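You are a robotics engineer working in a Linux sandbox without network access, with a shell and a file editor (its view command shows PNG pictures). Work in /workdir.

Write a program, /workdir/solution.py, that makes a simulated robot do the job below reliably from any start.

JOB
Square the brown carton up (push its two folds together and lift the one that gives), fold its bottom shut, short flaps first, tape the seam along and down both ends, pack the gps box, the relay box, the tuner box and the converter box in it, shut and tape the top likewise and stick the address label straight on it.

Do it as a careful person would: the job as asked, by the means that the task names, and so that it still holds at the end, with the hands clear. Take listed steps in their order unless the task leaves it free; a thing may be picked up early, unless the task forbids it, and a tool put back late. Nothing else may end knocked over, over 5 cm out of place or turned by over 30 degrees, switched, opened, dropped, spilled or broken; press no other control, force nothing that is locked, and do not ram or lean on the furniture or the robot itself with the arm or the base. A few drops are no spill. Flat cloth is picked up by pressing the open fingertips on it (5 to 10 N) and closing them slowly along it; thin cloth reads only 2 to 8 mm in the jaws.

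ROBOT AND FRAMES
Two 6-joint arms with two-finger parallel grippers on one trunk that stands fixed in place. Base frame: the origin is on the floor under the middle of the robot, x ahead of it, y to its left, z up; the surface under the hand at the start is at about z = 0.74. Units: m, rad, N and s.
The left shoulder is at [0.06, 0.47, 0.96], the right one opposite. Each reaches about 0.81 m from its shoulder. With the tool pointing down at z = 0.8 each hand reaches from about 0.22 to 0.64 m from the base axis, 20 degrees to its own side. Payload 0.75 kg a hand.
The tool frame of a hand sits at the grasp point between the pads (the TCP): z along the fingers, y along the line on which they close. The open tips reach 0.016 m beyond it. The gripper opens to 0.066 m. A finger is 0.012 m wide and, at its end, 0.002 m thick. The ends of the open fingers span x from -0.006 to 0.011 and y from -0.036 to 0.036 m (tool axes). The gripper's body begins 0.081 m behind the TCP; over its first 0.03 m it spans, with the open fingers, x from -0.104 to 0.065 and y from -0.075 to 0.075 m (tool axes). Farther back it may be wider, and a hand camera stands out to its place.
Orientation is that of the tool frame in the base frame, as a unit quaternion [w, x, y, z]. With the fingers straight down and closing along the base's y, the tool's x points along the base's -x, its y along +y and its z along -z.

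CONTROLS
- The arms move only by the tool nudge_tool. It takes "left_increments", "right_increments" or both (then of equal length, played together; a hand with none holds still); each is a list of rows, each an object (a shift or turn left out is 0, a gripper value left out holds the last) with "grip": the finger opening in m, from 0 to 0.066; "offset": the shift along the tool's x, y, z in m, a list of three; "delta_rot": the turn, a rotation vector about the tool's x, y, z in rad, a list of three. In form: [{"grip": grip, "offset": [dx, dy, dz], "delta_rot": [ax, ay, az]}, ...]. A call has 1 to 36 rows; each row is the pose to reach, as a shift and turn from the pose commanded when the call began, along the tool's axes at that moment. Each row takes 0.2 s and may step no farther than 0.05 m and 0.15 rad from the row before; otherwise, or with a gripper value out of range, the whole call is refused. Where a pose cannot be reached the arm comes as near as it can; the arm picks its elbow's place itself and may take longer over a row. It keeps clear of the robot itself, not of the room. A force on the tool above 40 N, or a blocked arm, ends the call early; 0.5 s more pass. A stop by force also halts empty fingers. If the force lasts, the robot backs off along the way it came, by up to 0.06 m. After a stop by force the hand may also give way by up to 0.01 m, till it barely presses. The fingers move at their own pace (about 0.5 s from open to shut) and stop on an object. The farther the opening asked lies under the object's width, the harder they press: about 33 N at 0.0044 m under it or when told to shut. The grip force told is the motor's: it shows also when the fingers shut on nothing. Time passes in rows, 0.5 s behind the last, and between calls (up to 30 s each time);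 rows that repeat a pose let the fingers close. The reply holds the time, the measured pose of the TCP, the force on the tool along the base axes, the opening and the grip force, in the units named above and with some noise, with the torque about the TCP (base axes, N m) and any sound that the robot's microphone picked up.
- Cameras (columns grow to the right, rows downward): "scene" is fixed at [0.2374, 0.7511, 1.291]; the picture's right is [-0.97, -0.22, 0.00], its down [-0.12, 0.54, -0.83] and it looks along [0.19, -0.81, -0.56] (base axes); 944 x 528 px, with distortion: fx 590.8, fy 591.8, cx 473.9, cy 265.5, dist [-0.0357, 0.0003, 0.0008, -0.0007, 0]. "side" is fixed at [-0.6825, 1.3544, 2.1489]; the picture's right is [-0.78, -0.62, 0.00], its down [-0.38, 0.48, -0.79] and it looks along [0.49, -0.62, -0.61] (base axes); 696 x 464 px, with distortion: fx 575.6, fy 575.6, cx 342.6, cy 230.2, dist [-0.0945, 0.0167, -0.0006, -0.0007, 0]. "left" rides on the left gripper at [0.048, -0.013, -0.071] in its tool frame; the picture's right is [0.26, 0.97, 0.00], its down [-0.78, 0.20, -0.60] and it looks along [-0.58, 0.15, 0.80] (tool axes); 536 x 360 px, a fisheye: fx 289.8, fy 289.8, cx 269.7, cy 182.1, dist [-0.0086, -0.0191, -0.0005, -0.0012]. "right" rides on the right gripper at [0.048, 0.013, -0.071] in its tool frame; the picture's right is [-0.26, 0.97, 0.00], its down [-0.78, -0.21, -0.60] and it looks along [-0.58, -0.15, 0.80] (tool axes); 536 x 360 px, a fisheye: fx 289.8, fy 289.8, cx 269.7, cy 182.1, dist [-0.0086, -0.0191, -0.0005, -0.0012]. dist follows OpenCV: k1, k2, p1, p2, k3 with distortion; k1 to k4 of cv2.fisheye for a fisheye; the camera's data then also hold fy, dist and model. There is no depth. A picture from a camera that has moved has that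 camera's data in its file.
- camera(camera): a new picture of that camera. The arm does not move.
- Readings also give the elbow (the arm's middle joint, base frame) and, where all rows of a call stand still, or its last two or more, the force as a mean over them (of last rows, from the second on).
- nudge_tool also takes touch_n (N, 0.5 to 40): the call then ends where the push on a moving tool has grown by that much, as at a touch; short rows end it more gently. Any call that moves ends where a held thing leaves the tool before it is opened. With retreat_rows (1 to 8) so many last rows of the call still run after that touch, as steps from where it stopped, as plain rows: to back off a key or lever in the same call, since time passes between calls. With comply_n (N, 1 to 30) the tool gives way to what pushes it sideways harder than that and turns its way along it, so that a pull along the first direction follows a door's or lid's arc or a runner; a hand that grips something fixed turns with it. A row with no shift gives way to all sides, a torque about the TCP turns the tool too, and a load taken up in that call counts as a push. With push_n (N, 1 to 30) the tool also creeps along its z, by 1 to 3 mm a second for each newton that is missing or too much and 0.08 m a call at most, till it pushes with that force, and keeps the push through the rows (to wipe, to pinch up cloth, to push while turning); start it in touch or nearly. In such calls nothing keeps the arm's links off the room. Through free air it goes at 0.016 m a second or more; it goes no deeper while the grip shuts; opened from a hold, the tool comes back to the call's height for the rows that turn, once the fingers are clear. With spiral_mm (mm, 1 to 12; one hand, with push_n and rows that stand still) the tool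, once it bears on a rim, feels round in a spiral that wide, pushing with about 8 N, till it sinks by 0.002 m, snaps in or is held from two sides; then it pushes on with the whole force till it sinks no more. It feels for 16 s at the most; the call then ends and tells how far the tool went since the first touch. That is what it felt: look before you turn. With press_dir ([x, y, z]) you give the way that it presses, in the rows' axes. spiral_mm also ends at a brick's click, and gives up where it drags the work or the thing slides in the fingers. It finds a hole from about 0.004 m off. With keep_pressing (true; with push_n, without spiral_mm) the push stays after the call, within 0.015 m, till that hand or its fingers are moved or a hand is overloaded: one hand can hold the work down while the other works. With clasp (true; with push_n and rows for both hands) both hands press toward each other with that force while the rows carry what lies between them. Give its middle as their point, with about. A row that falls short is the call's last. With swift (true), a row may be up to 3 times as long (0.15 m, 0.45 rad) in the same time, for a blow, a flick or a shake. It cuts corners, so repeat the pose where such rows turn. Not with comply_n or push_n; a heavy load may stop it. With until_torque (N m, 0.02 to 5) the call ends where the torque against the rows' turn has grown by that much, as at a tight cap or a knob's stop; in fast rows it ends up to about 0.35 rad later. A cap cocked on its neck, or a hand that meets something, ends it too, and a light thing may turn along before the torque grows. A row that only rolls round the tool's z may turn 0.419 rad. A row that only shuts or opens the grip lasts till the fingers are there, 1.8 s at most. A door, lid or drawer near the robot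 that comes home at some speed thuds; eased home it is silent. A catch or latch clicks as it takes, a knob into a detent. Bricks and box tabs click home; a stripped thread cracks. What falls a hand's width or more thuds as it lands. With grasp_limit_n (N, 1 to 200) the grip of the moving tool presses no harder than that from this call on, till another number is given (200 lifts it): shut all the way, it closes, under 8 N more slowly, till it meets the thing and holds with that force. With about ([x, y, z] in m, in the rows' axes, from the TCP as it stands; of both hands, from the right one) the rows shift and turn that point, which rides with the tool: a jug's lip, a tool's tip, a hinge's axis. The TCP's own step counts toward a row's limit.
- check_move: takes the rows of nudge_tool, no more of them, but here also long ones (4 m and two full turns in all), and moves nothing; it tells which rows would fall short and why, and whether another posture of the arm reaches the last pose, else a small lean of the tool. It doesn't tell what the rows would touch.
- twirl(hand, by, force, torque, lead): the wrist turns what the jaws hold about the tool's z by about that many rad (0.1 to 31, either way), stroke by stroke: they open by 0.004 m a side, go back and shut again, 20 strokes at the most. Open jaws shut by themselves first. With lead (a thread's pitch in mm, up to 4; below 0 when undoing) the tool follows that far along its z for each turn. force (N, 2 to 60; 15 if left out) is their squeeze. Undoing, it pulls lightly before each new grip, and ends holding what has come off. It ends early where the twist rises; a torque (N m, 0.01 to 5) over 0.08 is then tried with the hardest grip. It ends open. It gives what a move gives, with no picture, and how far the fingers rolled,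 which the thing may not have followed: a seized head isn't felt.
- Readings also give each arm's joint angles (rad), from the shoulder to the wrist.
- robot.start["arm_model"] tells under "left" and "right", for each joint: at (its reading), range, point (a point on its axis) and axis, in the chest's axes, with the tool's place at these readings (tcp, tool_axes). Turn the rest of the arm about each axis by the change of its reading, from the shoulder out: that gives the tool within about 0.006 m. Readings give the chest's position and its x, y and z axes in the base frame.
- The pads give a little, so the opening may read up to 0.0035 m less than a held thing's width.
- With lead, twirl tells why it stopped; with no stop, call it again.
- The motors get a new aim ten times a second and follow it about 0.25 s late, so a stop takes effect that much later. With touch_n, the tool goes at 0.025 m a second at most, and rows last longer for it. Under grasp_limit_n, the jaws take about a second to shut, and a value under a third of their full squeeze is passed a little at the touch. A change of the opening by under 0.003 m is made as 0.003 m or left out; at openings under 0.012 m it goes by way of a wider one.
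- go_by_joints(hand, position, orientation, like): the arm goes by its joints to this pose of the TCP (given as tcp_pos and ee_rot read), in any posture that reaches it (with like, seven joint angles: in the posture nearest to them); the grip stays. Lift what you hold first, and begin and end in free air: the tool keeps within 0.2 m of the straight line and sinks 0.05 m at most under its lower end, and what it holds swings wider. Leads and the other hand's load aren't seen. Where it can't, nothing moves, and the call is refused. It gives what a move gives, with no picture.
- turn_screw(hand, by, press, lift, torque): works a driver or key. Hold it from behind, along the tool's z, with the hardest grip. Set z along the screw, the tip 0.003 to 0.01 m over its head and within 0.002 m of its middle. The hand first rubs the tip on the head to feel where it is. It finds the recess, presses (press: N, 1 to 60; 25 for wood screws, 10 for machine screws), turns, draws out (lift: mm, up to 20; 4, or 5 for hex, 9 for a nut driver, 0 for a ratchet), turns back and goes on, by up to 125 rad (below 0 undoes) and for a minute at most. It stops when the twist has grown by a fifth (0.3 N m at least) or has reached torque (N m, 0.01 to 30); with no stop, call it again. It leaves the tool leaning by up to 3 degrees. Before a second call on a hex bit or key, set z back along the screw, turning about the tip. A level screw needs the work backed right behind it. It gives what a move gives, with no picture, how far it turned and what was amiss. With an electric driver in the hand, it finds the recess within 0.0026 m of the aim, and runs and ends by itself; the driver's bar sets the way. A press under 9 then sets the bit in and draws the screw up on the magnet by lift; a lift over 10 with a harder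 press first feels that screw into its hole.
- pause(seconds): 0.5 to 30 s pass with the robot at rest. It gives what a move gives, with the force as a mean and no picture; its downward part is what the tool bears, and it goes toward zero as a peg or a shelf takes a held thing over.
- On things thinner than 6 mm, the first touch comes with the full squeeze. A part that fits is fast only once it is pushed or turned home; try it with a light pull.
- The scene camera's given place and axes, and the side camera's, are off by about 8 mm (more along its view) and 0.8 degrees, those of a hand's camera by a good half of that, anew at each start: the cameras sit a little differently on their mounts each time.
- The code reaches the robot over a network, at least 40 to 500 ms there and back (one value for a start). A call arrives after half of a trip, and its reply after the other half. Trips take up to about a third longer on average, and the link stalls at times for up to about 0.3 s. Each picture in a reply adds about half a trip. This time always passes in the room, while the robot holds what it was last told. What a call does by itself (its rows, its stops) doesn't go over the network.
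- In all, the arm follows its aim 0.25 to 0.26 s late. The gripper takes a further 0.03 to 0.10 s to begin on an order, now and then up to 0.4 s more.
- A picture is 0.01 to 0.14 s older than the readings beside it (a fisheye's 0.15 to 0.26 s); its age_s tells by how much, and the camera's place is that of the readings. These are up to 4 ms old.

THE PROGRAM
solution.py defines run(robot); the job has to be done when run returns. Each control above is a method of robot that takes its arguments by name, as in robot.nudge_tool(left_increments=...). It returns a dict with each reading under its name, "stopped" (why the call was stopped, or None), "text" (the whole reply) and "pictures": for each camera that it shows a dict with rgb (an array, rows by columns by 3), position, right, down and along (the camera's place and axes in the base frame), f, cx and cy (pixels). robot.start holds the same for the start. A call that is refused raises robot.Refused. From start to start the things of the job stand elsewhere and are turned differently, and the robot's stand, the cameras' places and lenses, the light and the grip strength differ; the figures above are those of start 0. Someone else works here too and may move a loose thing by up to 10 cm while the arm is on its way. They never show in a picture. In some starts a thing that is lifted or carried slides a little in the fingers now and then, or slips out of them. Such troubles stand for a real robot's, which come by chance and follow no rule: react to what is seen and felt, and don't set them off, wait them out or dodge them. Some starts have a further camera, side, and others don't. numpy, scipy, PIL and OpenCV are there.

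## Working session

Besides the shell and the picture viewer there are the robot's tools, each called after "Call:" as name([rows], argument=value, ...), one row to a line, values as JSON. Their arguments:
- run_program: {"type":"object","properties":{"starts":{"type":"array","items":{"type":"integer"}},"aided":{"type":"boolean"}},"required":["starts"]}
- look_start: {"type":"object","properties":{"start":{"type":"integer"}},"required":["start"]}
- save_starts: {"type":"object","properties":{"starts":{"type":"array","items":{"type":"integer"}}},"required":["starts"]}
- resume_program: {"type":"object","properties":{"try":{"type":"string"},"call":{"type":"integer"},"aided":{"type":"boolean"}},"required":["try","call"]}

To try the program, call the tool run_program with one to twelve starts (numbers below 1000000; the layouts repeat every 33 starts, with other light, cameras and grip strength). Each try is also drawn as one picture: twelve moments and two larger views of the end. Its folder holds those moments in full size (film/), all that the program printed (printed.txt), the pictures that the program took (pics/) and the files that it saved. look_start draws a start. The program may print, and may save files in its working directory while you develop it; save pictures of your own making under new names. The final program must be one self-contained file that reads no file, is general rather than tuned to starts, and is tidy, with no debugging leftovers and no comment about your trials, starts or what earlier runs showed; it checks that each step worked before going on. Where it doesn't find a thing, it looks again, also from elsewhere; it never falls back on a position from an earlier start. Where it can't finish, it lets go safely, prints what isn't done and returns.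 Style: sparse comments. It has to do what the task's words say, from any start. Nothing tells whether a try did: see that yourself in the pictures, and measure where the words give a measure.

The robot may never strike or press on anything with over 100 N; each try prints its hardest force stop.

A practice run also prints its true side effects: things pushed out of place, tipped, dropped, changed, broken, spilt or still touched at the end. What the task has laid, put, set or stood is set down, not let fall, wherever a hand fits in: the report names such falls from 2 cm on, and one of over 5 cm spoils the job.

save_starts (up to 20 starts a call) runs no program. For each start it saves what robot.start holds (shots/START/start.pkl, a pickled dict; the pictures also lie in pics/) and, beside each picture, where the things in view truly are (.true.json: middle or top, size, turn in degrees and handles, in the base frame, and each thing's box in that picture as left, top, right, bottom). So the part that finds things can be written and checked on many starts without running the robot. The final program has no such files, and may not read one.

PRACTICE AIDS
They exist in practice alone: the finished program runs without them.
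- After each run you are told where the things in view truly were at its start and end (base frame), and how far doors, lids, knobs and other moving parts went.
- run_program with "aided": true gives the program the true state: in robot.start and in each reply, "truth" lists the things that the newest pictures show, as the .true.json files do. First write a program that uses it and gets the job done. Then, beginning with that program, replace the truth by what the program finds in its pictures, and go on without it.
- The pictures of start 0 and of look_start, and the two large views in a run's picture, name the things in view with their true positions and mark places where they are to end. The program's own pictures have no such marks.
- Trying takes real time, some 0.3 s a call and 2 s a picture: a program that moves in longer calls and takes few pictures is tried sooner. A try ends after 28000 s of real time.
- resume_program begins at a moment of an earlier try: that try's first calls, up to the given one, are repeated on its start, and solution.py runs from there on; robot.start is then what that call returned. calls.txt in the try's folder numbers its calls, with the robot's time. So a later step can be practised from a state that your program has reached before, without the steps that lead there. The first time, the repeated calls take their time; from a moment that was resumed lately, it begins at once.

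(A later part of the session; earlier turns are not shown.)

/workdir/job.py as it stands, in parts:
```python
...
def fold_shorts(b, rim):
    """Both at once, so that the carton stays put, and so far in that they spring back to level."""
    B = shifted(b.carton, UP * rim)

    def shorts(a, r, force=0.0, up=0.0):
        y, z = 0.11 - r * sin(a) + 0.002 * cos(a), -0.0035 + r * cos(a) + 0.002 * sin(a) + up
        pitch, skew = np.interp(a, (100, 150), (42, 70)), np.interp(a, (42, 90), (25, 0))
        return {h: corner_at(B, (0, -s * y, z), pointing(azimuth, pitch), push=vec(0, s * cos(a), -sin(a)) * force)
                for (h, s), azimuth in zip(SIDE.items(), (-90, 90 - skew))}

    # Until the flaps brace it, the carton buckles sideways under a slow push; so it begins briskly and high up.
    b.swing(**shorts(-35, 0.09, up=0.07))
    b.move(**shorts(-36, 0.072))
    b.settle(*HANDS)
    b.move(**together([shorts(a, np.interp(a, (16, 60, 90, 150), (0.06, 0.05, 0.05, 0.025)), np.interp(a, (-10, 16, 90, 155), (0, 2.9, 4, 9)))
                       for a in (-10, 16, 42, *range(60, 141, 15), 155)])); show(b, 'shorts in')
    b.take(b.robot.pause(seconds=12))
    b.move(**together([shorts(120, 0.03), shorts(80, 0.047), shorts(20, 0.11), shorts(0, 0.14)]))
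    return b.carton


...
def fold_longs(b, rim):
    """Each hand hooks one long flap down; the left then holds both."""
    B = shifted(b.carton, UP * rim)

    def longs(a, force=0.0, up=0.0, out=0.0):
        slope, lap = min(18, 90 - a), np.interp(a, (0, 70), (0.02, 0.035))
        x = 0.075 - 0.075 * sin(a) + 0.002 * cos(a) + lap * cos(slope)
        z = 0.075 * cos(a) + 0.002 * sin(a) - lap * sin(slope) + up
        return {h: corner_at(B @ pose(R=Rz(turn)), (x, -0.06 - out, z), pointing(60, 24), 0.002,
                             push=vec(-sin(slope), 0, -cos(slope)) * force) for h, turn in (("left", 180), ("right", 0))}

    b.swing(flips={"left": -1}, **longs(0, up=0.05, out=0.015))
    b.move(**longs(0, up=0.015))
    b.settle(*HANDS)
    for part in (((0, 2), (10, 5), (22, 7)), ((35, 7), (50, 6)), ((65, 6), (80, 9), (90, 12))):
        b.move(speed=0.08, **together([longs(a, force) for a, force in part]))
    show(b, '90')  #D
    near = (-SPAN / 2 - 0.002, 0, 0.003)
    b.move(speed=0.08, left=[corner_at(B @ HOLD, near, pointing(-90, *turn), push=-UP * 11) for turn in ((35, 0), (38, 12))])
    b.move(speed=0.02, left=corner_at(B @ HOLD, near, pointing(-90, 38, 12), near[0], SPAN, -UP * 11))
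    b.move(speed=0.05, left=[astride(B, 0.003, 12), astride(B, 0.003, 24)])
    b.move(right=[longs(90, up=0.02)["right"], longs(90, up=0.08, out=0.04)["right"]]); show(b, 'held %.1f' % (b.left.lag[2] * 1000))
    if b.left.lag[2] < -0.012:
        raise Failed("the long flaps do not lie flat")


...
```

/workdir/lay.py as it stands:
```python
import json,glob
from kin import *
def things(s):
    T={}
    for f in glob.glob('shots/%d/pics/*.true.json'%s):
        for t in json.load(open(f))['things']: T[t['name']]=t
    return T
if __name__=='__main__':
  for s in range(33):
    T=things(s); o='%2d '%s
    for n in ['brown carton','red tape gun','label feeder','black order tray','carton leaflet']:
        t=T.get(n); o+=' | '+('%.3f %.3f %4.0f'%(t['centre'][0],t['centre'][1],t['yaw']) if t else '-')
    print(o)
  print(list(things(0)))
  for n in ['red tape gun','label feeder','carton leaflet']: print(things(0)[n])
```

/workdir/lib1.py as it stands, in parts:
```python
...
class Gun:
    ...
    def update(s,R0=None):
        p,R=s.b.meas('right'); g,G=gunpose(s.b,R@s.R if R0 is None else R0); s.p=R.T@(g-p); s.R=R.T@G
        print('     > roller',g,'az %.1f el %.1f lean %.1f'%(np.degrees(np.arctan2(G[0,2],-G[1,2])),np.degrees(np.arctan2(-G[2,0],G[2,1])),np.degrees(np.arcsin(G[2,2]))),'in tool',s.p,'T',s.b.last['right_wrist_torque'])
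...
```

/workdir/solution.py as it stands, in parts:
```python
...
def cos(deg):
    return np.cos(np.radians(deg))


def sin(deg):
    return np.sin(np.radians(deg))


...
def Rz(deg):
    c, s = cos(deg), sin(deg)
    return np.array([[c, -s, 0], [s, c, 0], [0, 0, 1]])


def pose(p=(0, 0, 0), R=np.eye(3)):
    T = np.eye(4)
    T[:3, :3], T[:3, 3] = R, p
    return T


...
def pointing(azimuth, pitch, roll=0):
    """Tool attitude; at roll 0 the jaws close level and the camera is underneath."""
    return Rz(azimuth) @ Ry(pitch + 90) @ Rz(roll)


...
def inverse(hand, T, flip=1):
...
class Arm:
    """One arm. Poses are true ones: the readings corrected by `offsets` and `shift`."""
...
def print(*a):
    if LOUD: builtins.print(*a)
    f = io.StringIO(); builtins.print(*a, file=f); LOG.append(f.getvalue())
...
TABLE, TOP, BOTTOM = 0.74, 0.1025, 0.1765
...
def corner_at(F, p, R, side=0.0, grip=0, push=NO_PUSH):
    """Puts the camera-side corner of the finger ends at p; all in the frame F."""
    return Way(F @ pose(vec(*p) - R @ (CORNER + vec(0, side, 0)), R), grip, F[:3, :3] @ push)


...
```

```bash
cd /workdir && cat dry.py | head -80
```

```text
# kinematic dry run of solution.py:  dry.py layout|RUN:CALL [-v]
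import sys,pickle,glob,numpy as np,os,io,contextlib
G={'__name__':'sol'}; exec(compile(open('/workdir/solution.py').read(),'solution.py','exec'),G); globals().update({k:v for k,v in G.items() if k[:2]!='__'})
import lay
BALL=np.array([(0,0,0,.014),(0,0,-.045,.035),(0,.055,-.095,.025),(0,-.055,-.095,.025),(-.085,0,-.085,.032),(-.05,0,-.1,.025),(.048,0,-.08,.022),(0,0,-.14,.04),(0,0,-.2,.035)]); RAD=np.r_[BALL[:,3],[.033]*4]
EDGE=np.array([(x,y,z) for xs,ys in (((-.015,.015),(-.075,.075)),((.065,),(-.02,.02)),((-.104,),(-.025,.025))) for x in xs for y in ys for z in (-.081,-.111)]+[(x,y,z) for x in (-.03,.03) for y in (-.03,.03) for z in (-.15,-.22)])
def balls(h,q):
    T=forward(h,q); P=apply(T,BALL[:,:3]); e=SHOULDER[h]+UPPER*Rz(SIDE[h]*np.degrees(q[0]))@vec(np.sin(q[1]+CRANK),0,np.cos(q[1]+CRANK))
    return np.vstack([P,np.linspace(P[-1],e,6)[1:5]])
class Fake:
    class Refused(Exception): pass
    def __init__(s,arg):
        s.start=pickle.load(open('/workdir/shots/1/start.pkl','rb')); s.t=0; s.log=[]; s.full=[]; s.pics=s.start['pictures']
        s.q={h:np.delete(s.start[h+'_joint angles'],2) for h in HANDS}; s.g={h:0.066 for h in HANDS}
        s.cmd={h:forward(h,s.q[h]) for h in HANDS}
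        if ':' in arg:
            r,n=arg.split(':'); e=[e for e in pickle.load(open(sorted(glob.glob('/workdir/runs/%s*/states.pkl'%r))[0],'rb')) if e[0]<=int(n)][-1]
            d=loads(e[2]); s.truth=list(e[3].values())
            for h in HANDS: s.q[h]=d['arm'][h].read; s.cmd[h]=d['arm'][h].sent
        else: s.truth=list(LAY[int(arg)].values())
        s.start=s.reply()
    def reply(s):
        r=dict(s.start); r.update(t=s.t,truth=s.truth,stopped=None)
        for h in HANDS: r[h+'_joint angles']=np.insert(s.q[h],2,0).tolist(); r[h+'_gripper_width']=s.g[h]; r[h+'_gripper_force']=float(os.environ.get('F',20))
        return r
    def go(s,h,T):
        c=[inverse(h,T,f) for f in (1,-1)]
        if c[0] is None: print('DRY out of reach',h,T[:3,3],'t%d'%s.t); return
        q=min(c,key=lambda q:np.abs(q-s.q[h]).sum())+SAG[0]+SAG[1]*own_weight(h,s.q[h])
        if np.abs(q-s.q[h]).max()>0.4: print('DRY jump t%d'%s.t,h,s.q[h].round(2),q.round(2))
        s.q[h]=q; s.cmd[h]=T; s.full.append((h,s.t,q)); s.log.append((h,s.t,own_weight(h,q)[1],abs(q[4]),abs(q[3]),abs(q[5]),(T[:3,3]-0.2*T[:3,2])[1]))
    def go_by_joints(s,hand,position,orientation,like):
        w,x,y,z=orientation; s.q[hand]=np.delete(like,2); s.go(hand,pose(position,Rotation.from_quat([x,y,z,w]).as_matrix())); s.t+=1; return s.reply()
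    def nudge_tool(s,**k):
        R={h:k[h+'_increments'] for h in HANDS if h+'_increments' in k}; T0=dict(s.cmd); n=len(next(iter(R.values()))); near=low=9
        for i in range(n):
            for h in R:
                r=R[h][i]; T=T0[h]@pose(r['offset'],rot(r['delta_rot'])); d=gap(T,s.cmd[h])
                if d[0]>0.05 or d[1]>0.15: print('DRY row too long t%d'%s.t,h,d)
                s.go(h,T); s.g[h]=r.get('grip',s.g[h])
            A,B=(balls(h,s.q[h]) for h in HANDS); near=min(near,(norm(A[:,None]-B[None],axis=2)-RAD[:,None]-RAD[None]).min())
            for h in R:
                P=apply(forward(h,s.q[h]),EDGE); low=min(low,np.maximum(P[:,0]-0.2,P[:,2]-0.833).min())
        if low<float(os.environ.get('LOW',0.006)): print('DRY platform %.0f t%d'%(low*1000,s.t),[f.name+':%d'%f.lineno for f in traceback.extract_stack() if f.filename=='solution.py'][-4:-3])
        if near<float(os.environ.get('NEAR',0.012)): print('DRY near %.0f t%d'%(near*1000,s.t),[f.name+':%d'%f.lineno for f in traceback.extract_stack() if f.filename=='solution.py'][-5:-3])
        s.t+=n*0.2+0.7; return s.reply()
    def camera(s,**k): return dict(pictures=s.pics,truth=s.truth)
    def pause(s,seconds): s.t+=seconds; return s.reply()
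GT=[]
_t=G['tape']
def tp(b,*r): GT.append(b.robot.t); _t(b,*r); GT.append(b.robot.t)
G['tape']=tp
LAY=pickle.load(open('/workdir/layouts.pkl','rb')); os.chdir('/tmp'); DRY['on']=1; LOUD.append(1); print=builtins.print; G['calibrate']=lambda *a:9999; G['dumps']=lambda o:b''
for arg in [a for a in sys.argv[1:] if a!='-v']:
    TRUTH.clear(); f=Fake(arg)
    if os.environ.get('GUN'):
        x,y,a=eval(os.environ['GUN']); t=[t for t in f.truth if t['name']=='red tape gun'][0]; t['centre']=[x,y,.769]; t['handles']=[(vec(x,y,.769)+Rz(a)@vec(-.094,-.017,0)).tolist()]
    out=io.StringIO()
    with contextlib.redirect_stdout(out): run(f)
    L=out.getvalue().splitlines()
    o=arg+' t%d'%f.t
    for h in HANDS:
        M=np.array([l[1:] for l in f.log if l[0]==h])
        if len(M): o+=' %s M%.1f@%d q5 %.2f@%d'%(h[0],M[:,1].max(),M[M[:,1].argmax(),0],M[:,4].max(),M[M[:,4].argmax(),0])+(' ymin %.2f@%d'%(M[:,5].min(),M[M[:,5].argmin(),0]) if h=='right' else '')
    M=np.array([l[1:] for l in f.log if l[0]=='right']); o+=' gun '+' '.join('%.1f'%M[(M[:,0]>a)&(M[:,0]<=e),1].max() for a,e in zip(GT[::2],GT[1::2])); GT.clear(); print(o)
    for i,l in enumerate(L):
        if '-v' in sys.argv or l.startswith(('DRY',"['")): print('  ',l[:170], '' if '-v' in sys.argv else '<- '+next((m[:24] for m in L[i::-1] if ' t' in m and m[0] not in " D['"),''))
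if os.environ.get('Q'):
    h,a,e=os.environ['Q'].split(); seen=None
    for l in f.full:
        if l[0]==h and float(a)<=l[1]<=float(e) and (seen is None or np.abs(l[2]-seen).max()>0.3): print('%.0f'%l[1],l[2].round(2)); seen=l[2]
if os.environ.get('P'):
    for l in f.full[:int(os.environ['P'])]: T=forward(l[0],l[2]); print(l[0][0],l[2].round(2),T[:3,3].round(3),apply(T,(-.11,0,-.085)).round(3))
```

```bash
cd /workdir && for s in 40 46 51 48; do echo == $s; ./lw 141 $s; done; for s in 49 53; do echo == $s; C=1800 ./tl 141 $s; done
```

```text
== 40
(137,-5) -3,135,-4 t0 w2.0;s3.0 (127,-5) -3,125,-6 t0 w2.0 R;(126,-15) -1,126,-15 t0 w2.0;(126,-24) -3,126,-28 t-1 w2.0;(126,-40) -3,125,-41 t-1 w2.0 R;cut snap;7788888887788
(136,6) 6,122,10 t0 w1.7;s3.0 (118,7) -7,107,17 t0 w2.0 snap, R;(103,2) -21,96,16 t1 w2.0;(92,-4) -33,91,17 t1 w2.0;(89,-15) -39,86,19 t4 w2.6;cut;7777788088800
(137,-7) 18,133,-8 t0 w2.0;s3.0 (128,-9) 16,126,-13 t-1 w2.0 R;(127,-19) 11,126,-23 t-2 w2.0;(127,-30) 6,126,-34 t-1 w2.0;(126,-42) 1,127,-44 t-1 w2.0;7777888888880
(139,-5) 1,135,-4 t0 w2.0;s3.0 (130,-4) -1,126,-6 t-1 w2.0 R;(130,-11) -2,127,-14 t-1 w2.0;(130,-25) -7,126,-27 t-1 w2.0;(128,-39) -11,126,-40 t-1 w2.0;cut;7778788887880
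(139,-4) 18,136,-14 t-2 w2.0;s3.0 (129,-6) 16,127,-15 t-2 w2.3;s4.2 (129,-5) 16,127,-15 t-2 w2.3;s5.4 (130,-5) 16,127,-15 t-2 w2.3;(128,-10) 15,125,-20 t-2 w2.3 R;(127,-25) 8,126,-36 t-3 w2.3;(126,-37) 4,126,-47 t-3 w2.3;cut snap;7777888888889
== 46
(137,-3) 1,138,-2 t0 w1.8;s3.0 (125,-4) -1,126,-5 t-1 w1.8 R;(125,-11) 1,126,-10 t0 w1.8;(125,-22) -2,127,-21 t0 w1.8 R;(124,-37) -2,127,-38 t-1 w1.8 R;cut snap;5545556655466
(140,0) 5,138,-1 t-1 w1.8;s3.0 (127,-3) 6,125,-5 t-1 w1.8 R;(128,-13) 3,126,-13 t-1 w1.8;(127,-27) -1,126,-30 t-2 w1.8;(125,-38) -5,125,-42 t-2 w2.0;cut;5554556667770
(142,-3) -1,136,-4 t-1 w1.8;s3.0 (132,-3) -2,127,-6 t-2 w1.8 R;(131,-10) -1,126,-11 t-1 w1.8;(131,-27) -8,126,-30 t-2 w1.8;(129,-40) -10,126,-42 t-2 w2.0;cut;5555556667770
(139,-3) 3,141,-4 t-1 w1.8;s3.0 (124,-7) 4,128,-10 t-1 w1.8 R;(125,-16) 1,127,-18 t-1 w1.8;(124,-28) -2,128,-30 t-2 w1.8;(124,-39) -4,128,-40 t-1 w1.8;cut snap;5555555667777
== 51
(141,-7) 2,137,-5 t0 w2.0;s3.0 (129,-9) 2,126,-6 t0 w2.0 R;(129,-16) 3,126,-14 t0 w2.0;(129,-27) 2,125,-26 t-1 w2.0;(128,-42) 1,125,-42 t-1 w2.0 R;cut snap;7888888888888
(139,-4) 5,139,0 t0 w2.0;s3.0 (125,-6) 2,125,-4 t-1 w2.0;s4.2 (125,-5) 2,126,-5 t-1 w2.0 R;(123,-16) 0,126,-16 t-1 w2.0;(123,-27) -1,125,-27 t-1 w2.0;(122,-41) 1,125,-42 t-2 w2.0;cut;7778888888890
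(137,-2) 1,132,0 t0 w2.0 R;s3.0 (129,-5) -1,126,-7 t-1 w2.0 R;(127,-16) -2,125,-19 t-1 w2.0 R;(127,-26) -2,126,-31 t-2 w2.0;(124,-40) -2,126,-45 t-3 w2.3 R;cut snap;7778888888888
== 48
(137,-3) -2,137,0 t1 w1.8;s3.0 (124,-5) -7,125,-3 t0 w1.8 R;(123,-13) -6,126,-12 t0 w1.8;(123,-24) -5,126,-23 t0 w1.8 R;(123,-41) -4,127,-41 t0 w1.8 R;cut snap;7777656666665
(138,-3) -10,137,-1 t0 w1.8 R;s3.0 (125,-5) -11,126,-5 t-1 w1.8;s4.2 (125,-4) -11,126,-5 t-1 w1.8 R;(124,-12) -11,125,-15 t-2 w1.8;(122,-26) -14,126,-30 t-2 w2.0 R;(120,-37) -14,124,-42 t-2 w2.1;cut snap;7777766668877
== 49
gRped 22.8 33.3 lean 7;nose -30,-363,13 r-3,3,1 w1.6;seat -31,-362,12 r-2,3,0 w1.6;seat -27,-361,12 r-2,4,1 w1.6;seat -28,-362,13 r-2,4,2 w1.6;seat -28,-361,12 r-1,3,3 w2.1;hang -82,-315,117 r-1,3,0 w1.6; held -13.4 r-0.7,2.2;hover (-141,48) 14,-140,43 r0,2,1 w1.6;at (-140,-38) 3,-136,-46 r0,3,1 w1.6;s3.0 (-130,-37) 2,-126,-45 r0,3,1 w1.6;s4.2 (-129,-37) 2,-125,-44 r0,3,1 w1.6 R;up (-128,-29) 5,-126,-38 r0,3,2 w1.6;up (-126,-16) 4,-125,-24 r-1,3,2 w1.6;up (-125,-6) 4,-124,-13 r-1,3,2 w1.6;edge (-117,26) 1,-113,19 r-1,2,1 w1.6; held -17.1 r1.6,2.8;over (-94,25) 0,-100,14 r-2,3,2 w1.6;land (-94,24) 4,-99,14 r-1,4,1 w1.6 snapR;quarter (-61,23) 2,-68,14 r-2,3,1 w1.6 R; held -15.9 r-1.1,2.6;along (-14,23) 3,-20,14 r0,3,1 w1.6;STOP 173 nudge_tool stopped in row 9 (left hand): the arm was blocked (hand on something outside); the command;EXTRA the arm was blocked (hand on something outside); the commanded pose is now the measured one; cover 7888000000100;gRped 22.8 32.9 lean 8;nose -36,-366,13 r-3,3,1 w2.1;seat -39,-362,12 r-3,3,1 w2.1;seat -39,-363,13 r-2,3,1 w2.1;seat -38,-362,13 r-3,3,2 w2.1;seat -38,-363,12 r-2,3,3 w2.1;hang -93,-313,122 r-4,2,1 w1.8; held -20.2 r-0.7,3.7;hover (-142,47) 18,-144,44 r0,5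,1 w1.8;at (-141,-37) -1,-142,-42 r0,4,1 w1.8;s3.0 (-123,-38) -2,-126,-43 r0,4,1 w1.8;s4.2 (-123,-37) 1,-127,-43 r1,5,1 w1.8;s5.4 (-122,-37) 0,-127,-42 r0,4,1 w1.8 R;up (-120,-29) 1,-126,-33 r0,4,1 t88 w1.8;up (-119,-15) 0,-126,-23 r0,4,1 t88 w1.8 R;up (-118,-3) -1,-125,-10 r-1,3,1 t88 w1.8 R;edge (-106,27) -2,-109,22 r0,4,1 w1.8 R; held -17.9 r0.5,4.2;over (-91,23) -5,-99,19 r0,4,1 w1.8;land (-93,18) -4,-102,14 r0,4,2 w1.8;quarter (-55,18) -4,-64,14 r-1,4,2 w1.8 R; held -16.4 r-0.6,3.7;along (-10,17) -1,-18,14 r0,4,1 w1.8;end (94,16) -2,89,14 r-1,4,1 w1.8 RR;round (140,-5) -

== 53
gRped 22.7 31.8 lean 6;nose -42,-376,13 r-2,4,1 w1.8;seat -48,-374,12 r-1,3,0 w1.8;seat -47,-376,13 r-1,3,1 w1.8;seat -45,-375,14 r-2,4,2 w1.8;seat -45,-376,14 r-1,4,3 w2.1;hang -103,-326,121 r-3,3,1 w1.8; held -11.3 r-1.0,4.4;hover (-140,48) 13,-141,47 r0,4,1 w1.8;at (-140,-40) -4,-140,-41 r-1,4,1 w1.8;s3.0 (-126,-43) -1,-125,-44 r-1,4,1 w1.8 R;up (-126,-34) 2,-126,-36 r-1,4,1 w1.8 R;up (-126,-21) 2,-127,-22 r-1,4,1 w1.8;up (-126,-7) 2,-127,-8 r-1,4,0 w1.8 R;edge (-114,24) 0,-114,24 r-1,4,0 w1.8 R; held -11.8 r-4.0,3.9;over (-96,19) -4,-99,20 r0,3,1 w1.8;land (-95,14) 2,-97,14 r0,4,1 w1.8;quarter (-55,14) -1,-60,14 r0,3,1 w1.8 RR; held -10.1 r-0.6,2.6;along (-11,13) 0,-15,14 r-1,3,1 w1.8;end (94,13) 2,94,14 r1,3,0 w1.8 RR;round (138,-5) -1,138,-4 r-1,2,0 w1.8;s3.0 (126,-8) 1,127,-8 r0,3,1 w1.8 R;down (126,-14) 0,127,-13 r-1,3,0 w1.8;down (126,-25) -1,127,-26 r-1,2,0 w1.8 R;down (126,-41) -2,127,-39 r0,3,1 w1.8 R;cut (163,66) 0,162,67 r0,3,1 w1.8 snap; cover 5666777785488;STOP 236 nudge_tool stopped in row 6 (right hand): the arm was blocked (upper arm on something outside); the c;EXTRA the arm was blocked (upper arm on something outside); the commanded pose is now the measured one;EXTRA;EXTRA;EXTRA;EXTRA;EXTRA;EXTRA;EXTRA;EXTRA;EXTRA;EXTRA;EXTRA;EXTRA;EXTRA;EXTRA;EXTRA;EXTRA;EXTRA;EXTRA;EXTRA;EXTRA;EXTRA;EXTRA;EXTRA;EXTRA;EXTRA;EXTRA;EXTRA;EXTRA;EXTRA;EXTRA;EXTRA;EXTRA;STOP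 294 nudge_tool stopped in row 6 (right hand): the arm was blocked (upper arm on something outside); the c;EXTRA the arm was blocked (upper arm on something outside); the commanded pose is now the measured one;EXTRA;EXTRA;EXTRA;EXTRA;EXTRA;EXTRA;EXTRA;EXTRA;EXTRA;EXTRA;EXTRA;EXTRA;EXTRA;EXTRA;EXTRA;EXTRA;EXTRA;EXTRA;EXTRA;EXTRA;EXTRA;EXTRA;EXTRA;EXTRA;EXTRA;EXTRA;EXTRA;EXTRA;EXTRA;gRped 22.7 32.1 lea
```

```bash
cd /workdir && for d in runs/141_* runs/138_*; do echo -n "${d#runs/} "; grep -h -A3 "shorts in" $d/log.txt | grep -E "shorts in|seen tuck" | sed -E 's/ \[[0-9]+ t[0-9]+\]//; s/ F[-0-9]+,[-0-9]+,[-0-9]+//g; s/shorts in//; s/seen.*\|/>/; s/ y-?[0-9]+ t[0-9]+//; s/\|//; s/ +/ /g; s/ [0-9]+,-?[0-9]+,[0-9]+//' | tr '\n' ';' | cut -c1-230; echo; done
```

```text
141_start40  l0,-1,4 r3,-3,5 kbf=-1 lbf=150 rbf=150;> lbf=91 rbf=91; l-1,0,-1 r-1,0,2 ltf=149 rbf=90 rtf=149;> ltf=90 rtf=91;

141_start45  l4,4,-1 r-4,1,-5 fbf=-1 lbf=148 lw=91 rbf=150;> ftf=-0 lbf=90 rbf=91; l13,13,-11 r-10,4,-20 ktf=-8 ltf=134 rtf=102;> ktf=1 ltf=81 rtf=62;

141_start46  l0,0,3 r2,-2,1 lbf=148 lw=92 rbf=149;> ftf=0 lbf=90 rbf=90; l6,8,-10 r-6,2,-2 ktf=-5 ltf=138 rtf=150;> ktf=-0 ftf=-1 ltf=84 rtf=91;

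141_start47  l2,0,3 r0,0,-1 fbf=-1 lbf=149 lw=92 rbf=150;> ftf=0 lbf=90 rbf=91; l3,2,4 r1,0,-1 ktf=-0 ltf=148 rtf=150;> ltf=90 rtf=91;

141_start48  l-2,-1,5 r5,-3,3 kbf=-1 lbf=148 lw=86 rbf=148;> lbf=95 lw=87 rbf=96; l-6,-4,2 r-2,-2,0 ftf=-2 ltf=149 rtf=150;> ktf=-0 ltf=90 rtf=92;

141_start49  l5,6,-9 r-1,4,-2 fbf=-3 lbf=135 lw=87 rbf=149;> fbf=1 ftf=1 lbf=87 rbf=91; l5,3,3 r1,-6,1 ktf=0 ltf=148 rtf=148;> ftf=-1 ltf=90 rtf=90;

141_start50  l3,0,2 r2,-1,1 lbf=150 lw=86 rbf=148;> fbf=-1 ftf=0 lbf=98 lw=87 rbf=99; l1,0,-1 r-1,-1,2 ltf=149 rbf=90 rtf=150;> ltf=90 rtf=91;

141_start51  l2,2,1 r-4,2,-1 lbf=150 rbf=150;> ftf=-0 lbf=91 lw=91 rbf=91; l0,2,0 r-2,2,0 ktf=0 ltf=149 rbf=90 rtf=150;> ltf=90 rtf=91;

141_start52  l1,2,1 r1,1,1 fbf=-1 lbf=149 lw=88 rbf=148;> ftf=0 lbf=90 lw=89 rbf=90; l0,0,1 r5,0,3 ktf=-1 ltf=149 rbf=90 rtf=148;> ktf=-0 ltf=90 rtf=90;

141_start53  l2,1,4 r1,0,-1 fbf=-1 lbf=148 lw=91 rbf=150;> fbf=-0 ftf=0 lbf=90 rbf=91; l6,6,-3 r1,2,3 ktf=-0 ltf=149 rtf=149;> ltf=90 rtf=90;

138_start35  l0,-1,4 r-2,2,-5 lbf=151 rbf=150;> kbf=-1 ftf=0 lbf=92 rbf=91; l2,4,1 r-1,3,-3 ktf=-0 lbf=90 ltf=148 rbf=92 rtf=150;> ltf=90 rtf=91;

138_start36  l1,-1,4 r4,-3,3 fbf=-1 lbf=149 lw=86 rbf=148;> ftf=-0 lbf=97 lw=87 rbf=98;

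138_start37  l3,0,2 r2,-3,1 lbf=150 lw=87 rbf=148;> ftf=-0 lbf=95 rbf=95;

138_start38  l5,1,0 r3,-2,2 fbf=-2 lbf=149 rbf=148;> fbf=-1 ftf=-0 lbf=90 rbf=90;

138_start40  l1,0,5 r1,-2,-3 fbf=-1 lbf=147 lw=94 rbf=149;> ftf=0 lbf=89 lw=92 rbf=91;

138_start41  l3,6,-8 r-3,1,1 lbf=142 lw=90 rbf=147 rtf=1;> ftf=1 lbf=86 rbf=90;

138_start43  l-1,1,4 r0,-2,0 lbf=148 lw=93 rbf=149;> ftf=-0 lbf=90 lw=92 rbf=91;

138_start44  l1,3,1 r-5,1,-3 lbf=149 lw=92 rbf=150;> ftf=1 lbf=90 rbf=91;
```

```bash
cd /workdir && cp job.py job_141b.py && ./go && python3 dry.py 3 -v | grep -E "^ *(shorts in|90|held|gun up|lying|seen tuck)" | cut -c1-30 | head; Q="left 235 330" python3 dry.py 3 | tail -n +2 | cut -c1-60 | head -40
```

```text
   shorts in [112 t166] l12,0,
   seen tucked bottom [118 t18
   90 [125 t199] l5,-10,27 F0,
   held 48.2 [129 t210] l12,-1
   gun up [149 t247] l12,-16,4
   lying [193 t346] r6,1,3 F0,
   shorts in [354 t600] l12,-2
   seen tucked top [360 t620] 
   90 [367 t632] l7,-11,25 F0,
   held 44.8 [371 t642] l14,-2
   DRY platform 1 t113 ['stand_up:1264'] <- == make_square [
   DRY platform 2 t115 ['nip:1242'] <- == make_square [78 t1
   DRY platform 1 t318 ['tape:1546'] <- gun up [149 t247] l1
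   DRY platform 6 t320 ['tape:1547'] <- gun up [149 t247] l1
   DRY platform -4 t413 ['stand_up:1264'] <- seen lying cart
   DRY platform -4 t415 ['nip:1242'] <- seen lying carton [2
   DRY platform 2 t739 ['tape:1543'] <- gun up [390 t678] l1
   DRY platform 3 t749 ['tape:1547'] <- gun up [390 t678] l1
290 [ 1.05  0.37  1.84 -3.03 -0.16  3.05]
294 [ 1.01  0.21  1.86 -2.69 -0.2   2.66]
294 [ 0.96  0.23  1.86 -2.37 -0.26  2.27]
294 [ 0.9   0.25  1.85 -2.07 -0.36  1.87]
294 [ 0.78  0.3   1.79 -1.92 -0.59  1.55]
```

```bash
cd /workdir && Q="left 183 215" python3 dry.py 3 | grep -v DRY | tail -n +2 | cut -c1-60; sed -i 's/b.swing(flips={"left": -1}, \*\*longs(0, up=0.05, out=0.015))/b.swing(flips={"left": 1}, **longs(0, up=0.05, out=0.015))/' job.py && ./go && echo flip+ && Q="left 183 300" python3 dry.py 3 | grep -v platform | cut -c1-160;  Q="left 615 770" python3 dry.py 3 | grep -v platform | tail -n +2| cut -c1-160
```

```text
186 [ 1.03  0.13  1.36 -0.08  1.32  0.08]
186 [ 1.06  0.14  1.44 -0.46  1.03  0.45]
186 [ 1.09  0.15  1.51 -0.8   0.75  0.78]
186 [ 1.12  0.17  1.6  -1.2   0.44  1.17]
186 [ 1.15  0.18  1.68 -1.58  0.14  1.54]
186 [ 1.18  0.19  1.76 -1.92 -0.13  1.87]
190 [ 1.16  0.28  1.72 -1.58 -0.14  1.51]
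194 [ 1.12  0.28  1.81 -1.16 -0.18  1.08]
197 [ 1.02  0.34  1.91 -0.89 -0.32  0.75]
199 [ 1.01  0.33  1.93 -1.31 -0.24  1.14]
199 [ 1.02  0.32  1.91 -1.65 -0.23  1.4 ]
199 [ 1.03  0.32  1.88 -1.96 -0.24  1.58]
204 [ 1.    0.34  1.84 -2.22 -0.19  1.96]
204 [ 1.03  0.34  1.85 -2.45 -0.13  2.33]
204 [ 1.04  0.34  1.84 -2.75 -0.12  2.69]
204 [ 1.05  0.35  1.82 -3.03 -0.15  3.05]
flip+
3 t858 l M12.9@522 q5 3.01@718 r M13.7@843 q5 2.99@384 ymin -0.57@761 gun 12.8 13.2
186 [ 1.04  0.12  1.36  0.07  1.32 -0.08]
186 [ 1.08  0.14  1.48  0.4   0.98 -0.42]
186 [ 1.11  0.16  1.58  0.69  0.68 -0.72]
186 [ 1.16  0.18  1.7   1.05  0.31 -1.1 ]
190 [ 1.17  0.24  1.73  1.39  0.13 -1.45]
193 [ 1.16  0.29  1.76  1.69  0.14 -1.76]
193 [ 1.09  0.29  1.85  2.11  0.21 -2.2 ]
197 [ 1.01  0.38  1.94  2.35  0.38 -2.52]
199 [ 1.01  0.35  1.93  2.01  0.27 -2.19]
199 [ 1.01  0.32  1.92  1.65  0.23 -1.82]
199 [ 1.02  0.32  1.89  1.33  0.24 -1.65]
203 [ 0.99  0.34  1.84  1.03  0.24 -1.36]
203 [ 1.02  0.34  1.85  0.81  0.15 -0.98]
203 [ 1.03  0.34  1.85  0.52  0.12 -0.6 ]
203 [ 1.05  0.35  1.83  0.21  0.14 -0.23]
203 [ 1.06  0.35  1.81 -0.11  0.17  0.15]
293 [ 1.03  0.21  1.87  0.14  0.18 -0.17]
293 [ 1.    0.22  1.86  0.47  0.21 -0.55]
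293 [ 0.95  0.24  1.86  0.79  0.26 -0.92]
293 [ 0.89  0.25  1.84  1.08  0.36 -1.3 ]
293 [ 0.77  0.3   1.79  1.22  0.59 -1.6 ]
618 [ 1.03  0.12  1.48  0.09  1.23 -0.09]
618 [ 1.06  0.15  1.54  0.48  1.07 -0.49]
618 [ 1.08  0.18  1.6   0.83  0.93 -0.85]
618 [ 1.1   0.21  1.67  1.28  0.74 -1.31]
618 [ 1.13  0.24  1.73  1.65  0.58 -1.7 ]
618 [ 1.15  0.27  1.78  2.02  0.43 -2.07]
618 [ 1.17  0.3   1.84  2.37  0.29 -2.43]
626 [ 1.16  0.45  1.86  2.7   0.32 -2.78]
632 [ 1.01  0.48  1.95  2.24  0.3  -2.45]
633 [ 0.99  0.49  1.9   1.92  0.26 -2.35]
636 [ 1.03  0.49  1.88  2.35  0.09 -2.5 ]
636 [ 1.05  0.5   1.85  2.75  0.   -2.71]
722 [ 0.99  0.37  1.96  2.28  0.15 -2.37]
722 [ 0.94  0.39  1.94  1.91  0.23 -2.07]
722 [ 0.84  0.42  1.89  1.61  0.43 -1.94]
```

```bash
cd /workdir && grep -n -B6 -A4 -E "can't take|Letting" runs/141_start53/log.txt | cut -c1-230 | tail -24; grep -E "^held" runs/141_*/log.txt | cut -c10-130 | grep dq
```

```text
233-T over (-98,22) -4,-100,23 r-2,1,1 x0 F-2,-6  w21.8 
234-T land (-95,13) -2,-97,14 r-2,1,1 x0 F0,4  w21.8 rip
235-T quarter (-54,13) -1,-57,14 r1,1,1 x0 F-1,2  w21.8 rip, rip
236-   find shut top: ok (515 .46 .60) err 2,2,0 0.3
237-   held -2.5 r-1.2,-0.0 [0.93 0.78]
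238-T along (-9,13) -1,-13,14 r0,1,1 x0 F0,5  w21.8 
239:EXTRA row 4 (row 4: the arm can't take that pose from this posture; short by 0.007 m and 0.07 rad)
240:Letting go: left hand out of reach, approached as far as the arm can
241-lying [429 t849] r1,-1,1 F0,0,1 |
242-   find taped top: ok (1278 .55 .82 .39) (706 .39 .90) (618 .32 .85) err 1,0,1 0.5
243-seen taped top [443 t874] l-1,1,-1 F-2,2,-2 r-1,0,-1 F-2,-2,-1 |
244-   cover 5566400007700
start40/log.txt:held 2.8 [381 t820] l0,-1,3 F0,-2,24 dq[ 0.01 -0.   -0.01  0.15  0.02 -0.13] r2,-1,4 F-1,0,-1 | ktf=91 ft
start48/log.txt:held 5.0 [382 t799] l7,-1,5 F-2,1,21 dq[-0.    0.   -0.01  0.32  0.   -0.3 ] r-3,1,-1 F1,1,-2 | ftf=91 lt
start52/log.txt:held 5.2 [411 t879] l4,-1,5 F-3,2,23 dq[ 0.   -0.01 -0.01  0.37  0.02 -0.33] r-1,1,-1 F0,0,-2 | ftf=91 lt
start52/log.txt:held 5.0 [443 t939] l6,-2,5 F-2,1,22 dq[-0.    0.   -0.01  0.36 -0.   -0.33] r-2,3,-4 F1,0,-2 | ktf=91 ft
start52/log.txt:held 5.8 [472 t992] l6,-4,6 F-2,0,21 dq[-0.    0.   -0.02  0.26 -0.   -0.24] r-2,1,-3 F1,0,-1 | ktf=91 ft
```

```bash
cd /workdir && cat > t10.py <<'X'
G={'__name__':'sol'}; exec(compile(open('/workdir/solution.py').read(),'solution.py','exec'),G); globals().update({k:v for k,v in G.items() if k[:2]!='__' and k!='print'})
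a=Arm('left')
for rim in (BOTTOM,TOP):
  for dyaw,dx,dy in ((0,0,0),(4,0,0),(-4,0,0),(8,0,0),(0,.015,0),(0,-.015,0),(0,0,.015),(0,0,-.015)):
    B=pose((0.385+dx,-0.065+dy,TABLE+rim),Rz(45+dyaw))
    def longs(a):
        slope, lap = min(18, 90 - a), np.interp(a, (0, 70), (0.02, 0.035))
        x = 0.075 - 0.075 * sin(a) + 0.002 * cos(a) + lap * cos(slope); z = 0.075 * cos(a) + 0.002 * sin(a) - lap * sin(slope)
        return corner_at(B @ pose(R=Rz(180)), (x, -0.06, z), pointing(60, 24), 0.002).pose
    h=[inverse('left',longs(k),1) for k in (0,10,22,35,50,65,80,90)]
    print(rim,dyaw,dx,dy,'hook q3',np.round([q[3] for q in h],1),'q5',min(q[5] for q in h).round(1),'astride',*[inverse('left',corner_at(B,(0,.06,.003),pointing(-102,p)).pose,1)[3:5].round(2) for p in (40,44,48)])
X
python3 t10.py
```

```text
0.1765 0 0 0 hook q3 [2.1 2.1 2.1 2.1 2.2 2.3 2.4 2.4] q5 -2.5 astride [-0.38  0.16] [-0.2   0.27] [-0.13  0.39]
0.1765 4 0 0 hook q3 [2.7 2.5 2.5 2.5 2.5 2.6 2.6 2.6] q5 -2.7 astride [-0.73  0.21] [-0.44  0.3 ] [-0.29  0.41]
0.1765 -4 0 0 hook q3 [1.9 1.9 1.9 2.  2.  2.1 2.2 2.2] q5 -2.4 astride [0.16 0.14] [0.08 0.26] [0.05 0.38]
0.1765 8 0 0 hook q3 [-2.4 -2.7 -3.   3.   2.9  2.9  2.9  2.9] q5 -3.0 astride [-0.9   0.28] [-0.61  0.35] [-0.43  0.45]
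0.1765 0 0.015 0 hook q3 [2.  2.  2.  2.  2.1 2.2 2.3 2.3] q5 -2.5 astride [-0.22  0.16] [-0.11  0.28] [-0.07  0.4 ]
0.1765 0 -0.015 0 hook q3 [2.3 2.3 2.2 2.3 2.3 2.4 2.4 2.5] q5 -2.6 astride [-0.55  0.16] [-0.3   0.26] [-0.19  0.38]
0.1765 0 0 0.015 hook q3 [2.2 2.1 2.1 2.2 2.2 2.3 2.4 2.4] q5 -2.6 astride [-0.35  0.13] [-0.17  0.25] [-0.1   0.36]
0.1765 0 0 -0.015 hook q3 [2.  2.  2.1 2.1 2.2 2.3 2.4 2.4] q5 -2.5 astride [-0.4   0.18] [-0.23  0.3 ] [-0.15  0.41]
0.1025 0 0 0 hook q3 [2.7 2.7 2.6 2.6 2.6 2.6 2.6 2.6] q5 -2.8 astride [-2.35  0.08] [-0.71  0.08] [-0.26  0.19]
0.1025 4 0 0 hook q3 [3.  2.9 2.9 2.8 2.8 2.8 2.8 2.8] q5 -3.0 astride [-1.88  0.15] [-1.05  0.15] [-0.55  0.22]
0.1025 -4 0 0 hook q3 [2.5 2.4 2.4 2.4 2.4 2.4 2.4 2.4] q5 -2.7 astride [2.78 0.07] [0.35 0.06] [0.11 0.18]
0.1025 8 0 0 hook q3 [-2.9 -3.  -3.1  3.1  3.   3.   3.   3. ] q5 -3.1 astride [-1.68  0.22] [-1.13  0.22] [-0.72  0.28]
0.1025 0 0.015 0 hook q3 [2.6 2.5 2.5 2.5 2.5 2.5 2.5 2.5] q5 -2.8 astride [-2.47  0.06] [-0.39  0.08] [-0.15  0.2 ]
0.1025 0 -0.015 0 hook q3 [2.8 2.8 2.7 2.7 2.7 2.7 2.7 2.7] q5 -2.9 astride [-2.27  0.11] [-1.    0.09] [-0.39  0.18]
0.1025 0 0 0.015 hook q3 [2.7 2.6 2.6 2.6 2.6 2.6 2.6 2.6] q5 -2.8 astride [-2.66  0.1 ] [-0.87  0.05] [-0.24  0.16]
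0.1025 0 0 -0.015 hook q3 [2.7 2.7 2.6 2.6 2.6 2.6 2.6 2.6] q5 -2.8 astride [-1.95  0.08] [-0.63  0.11] [-0.28  0.22]
```

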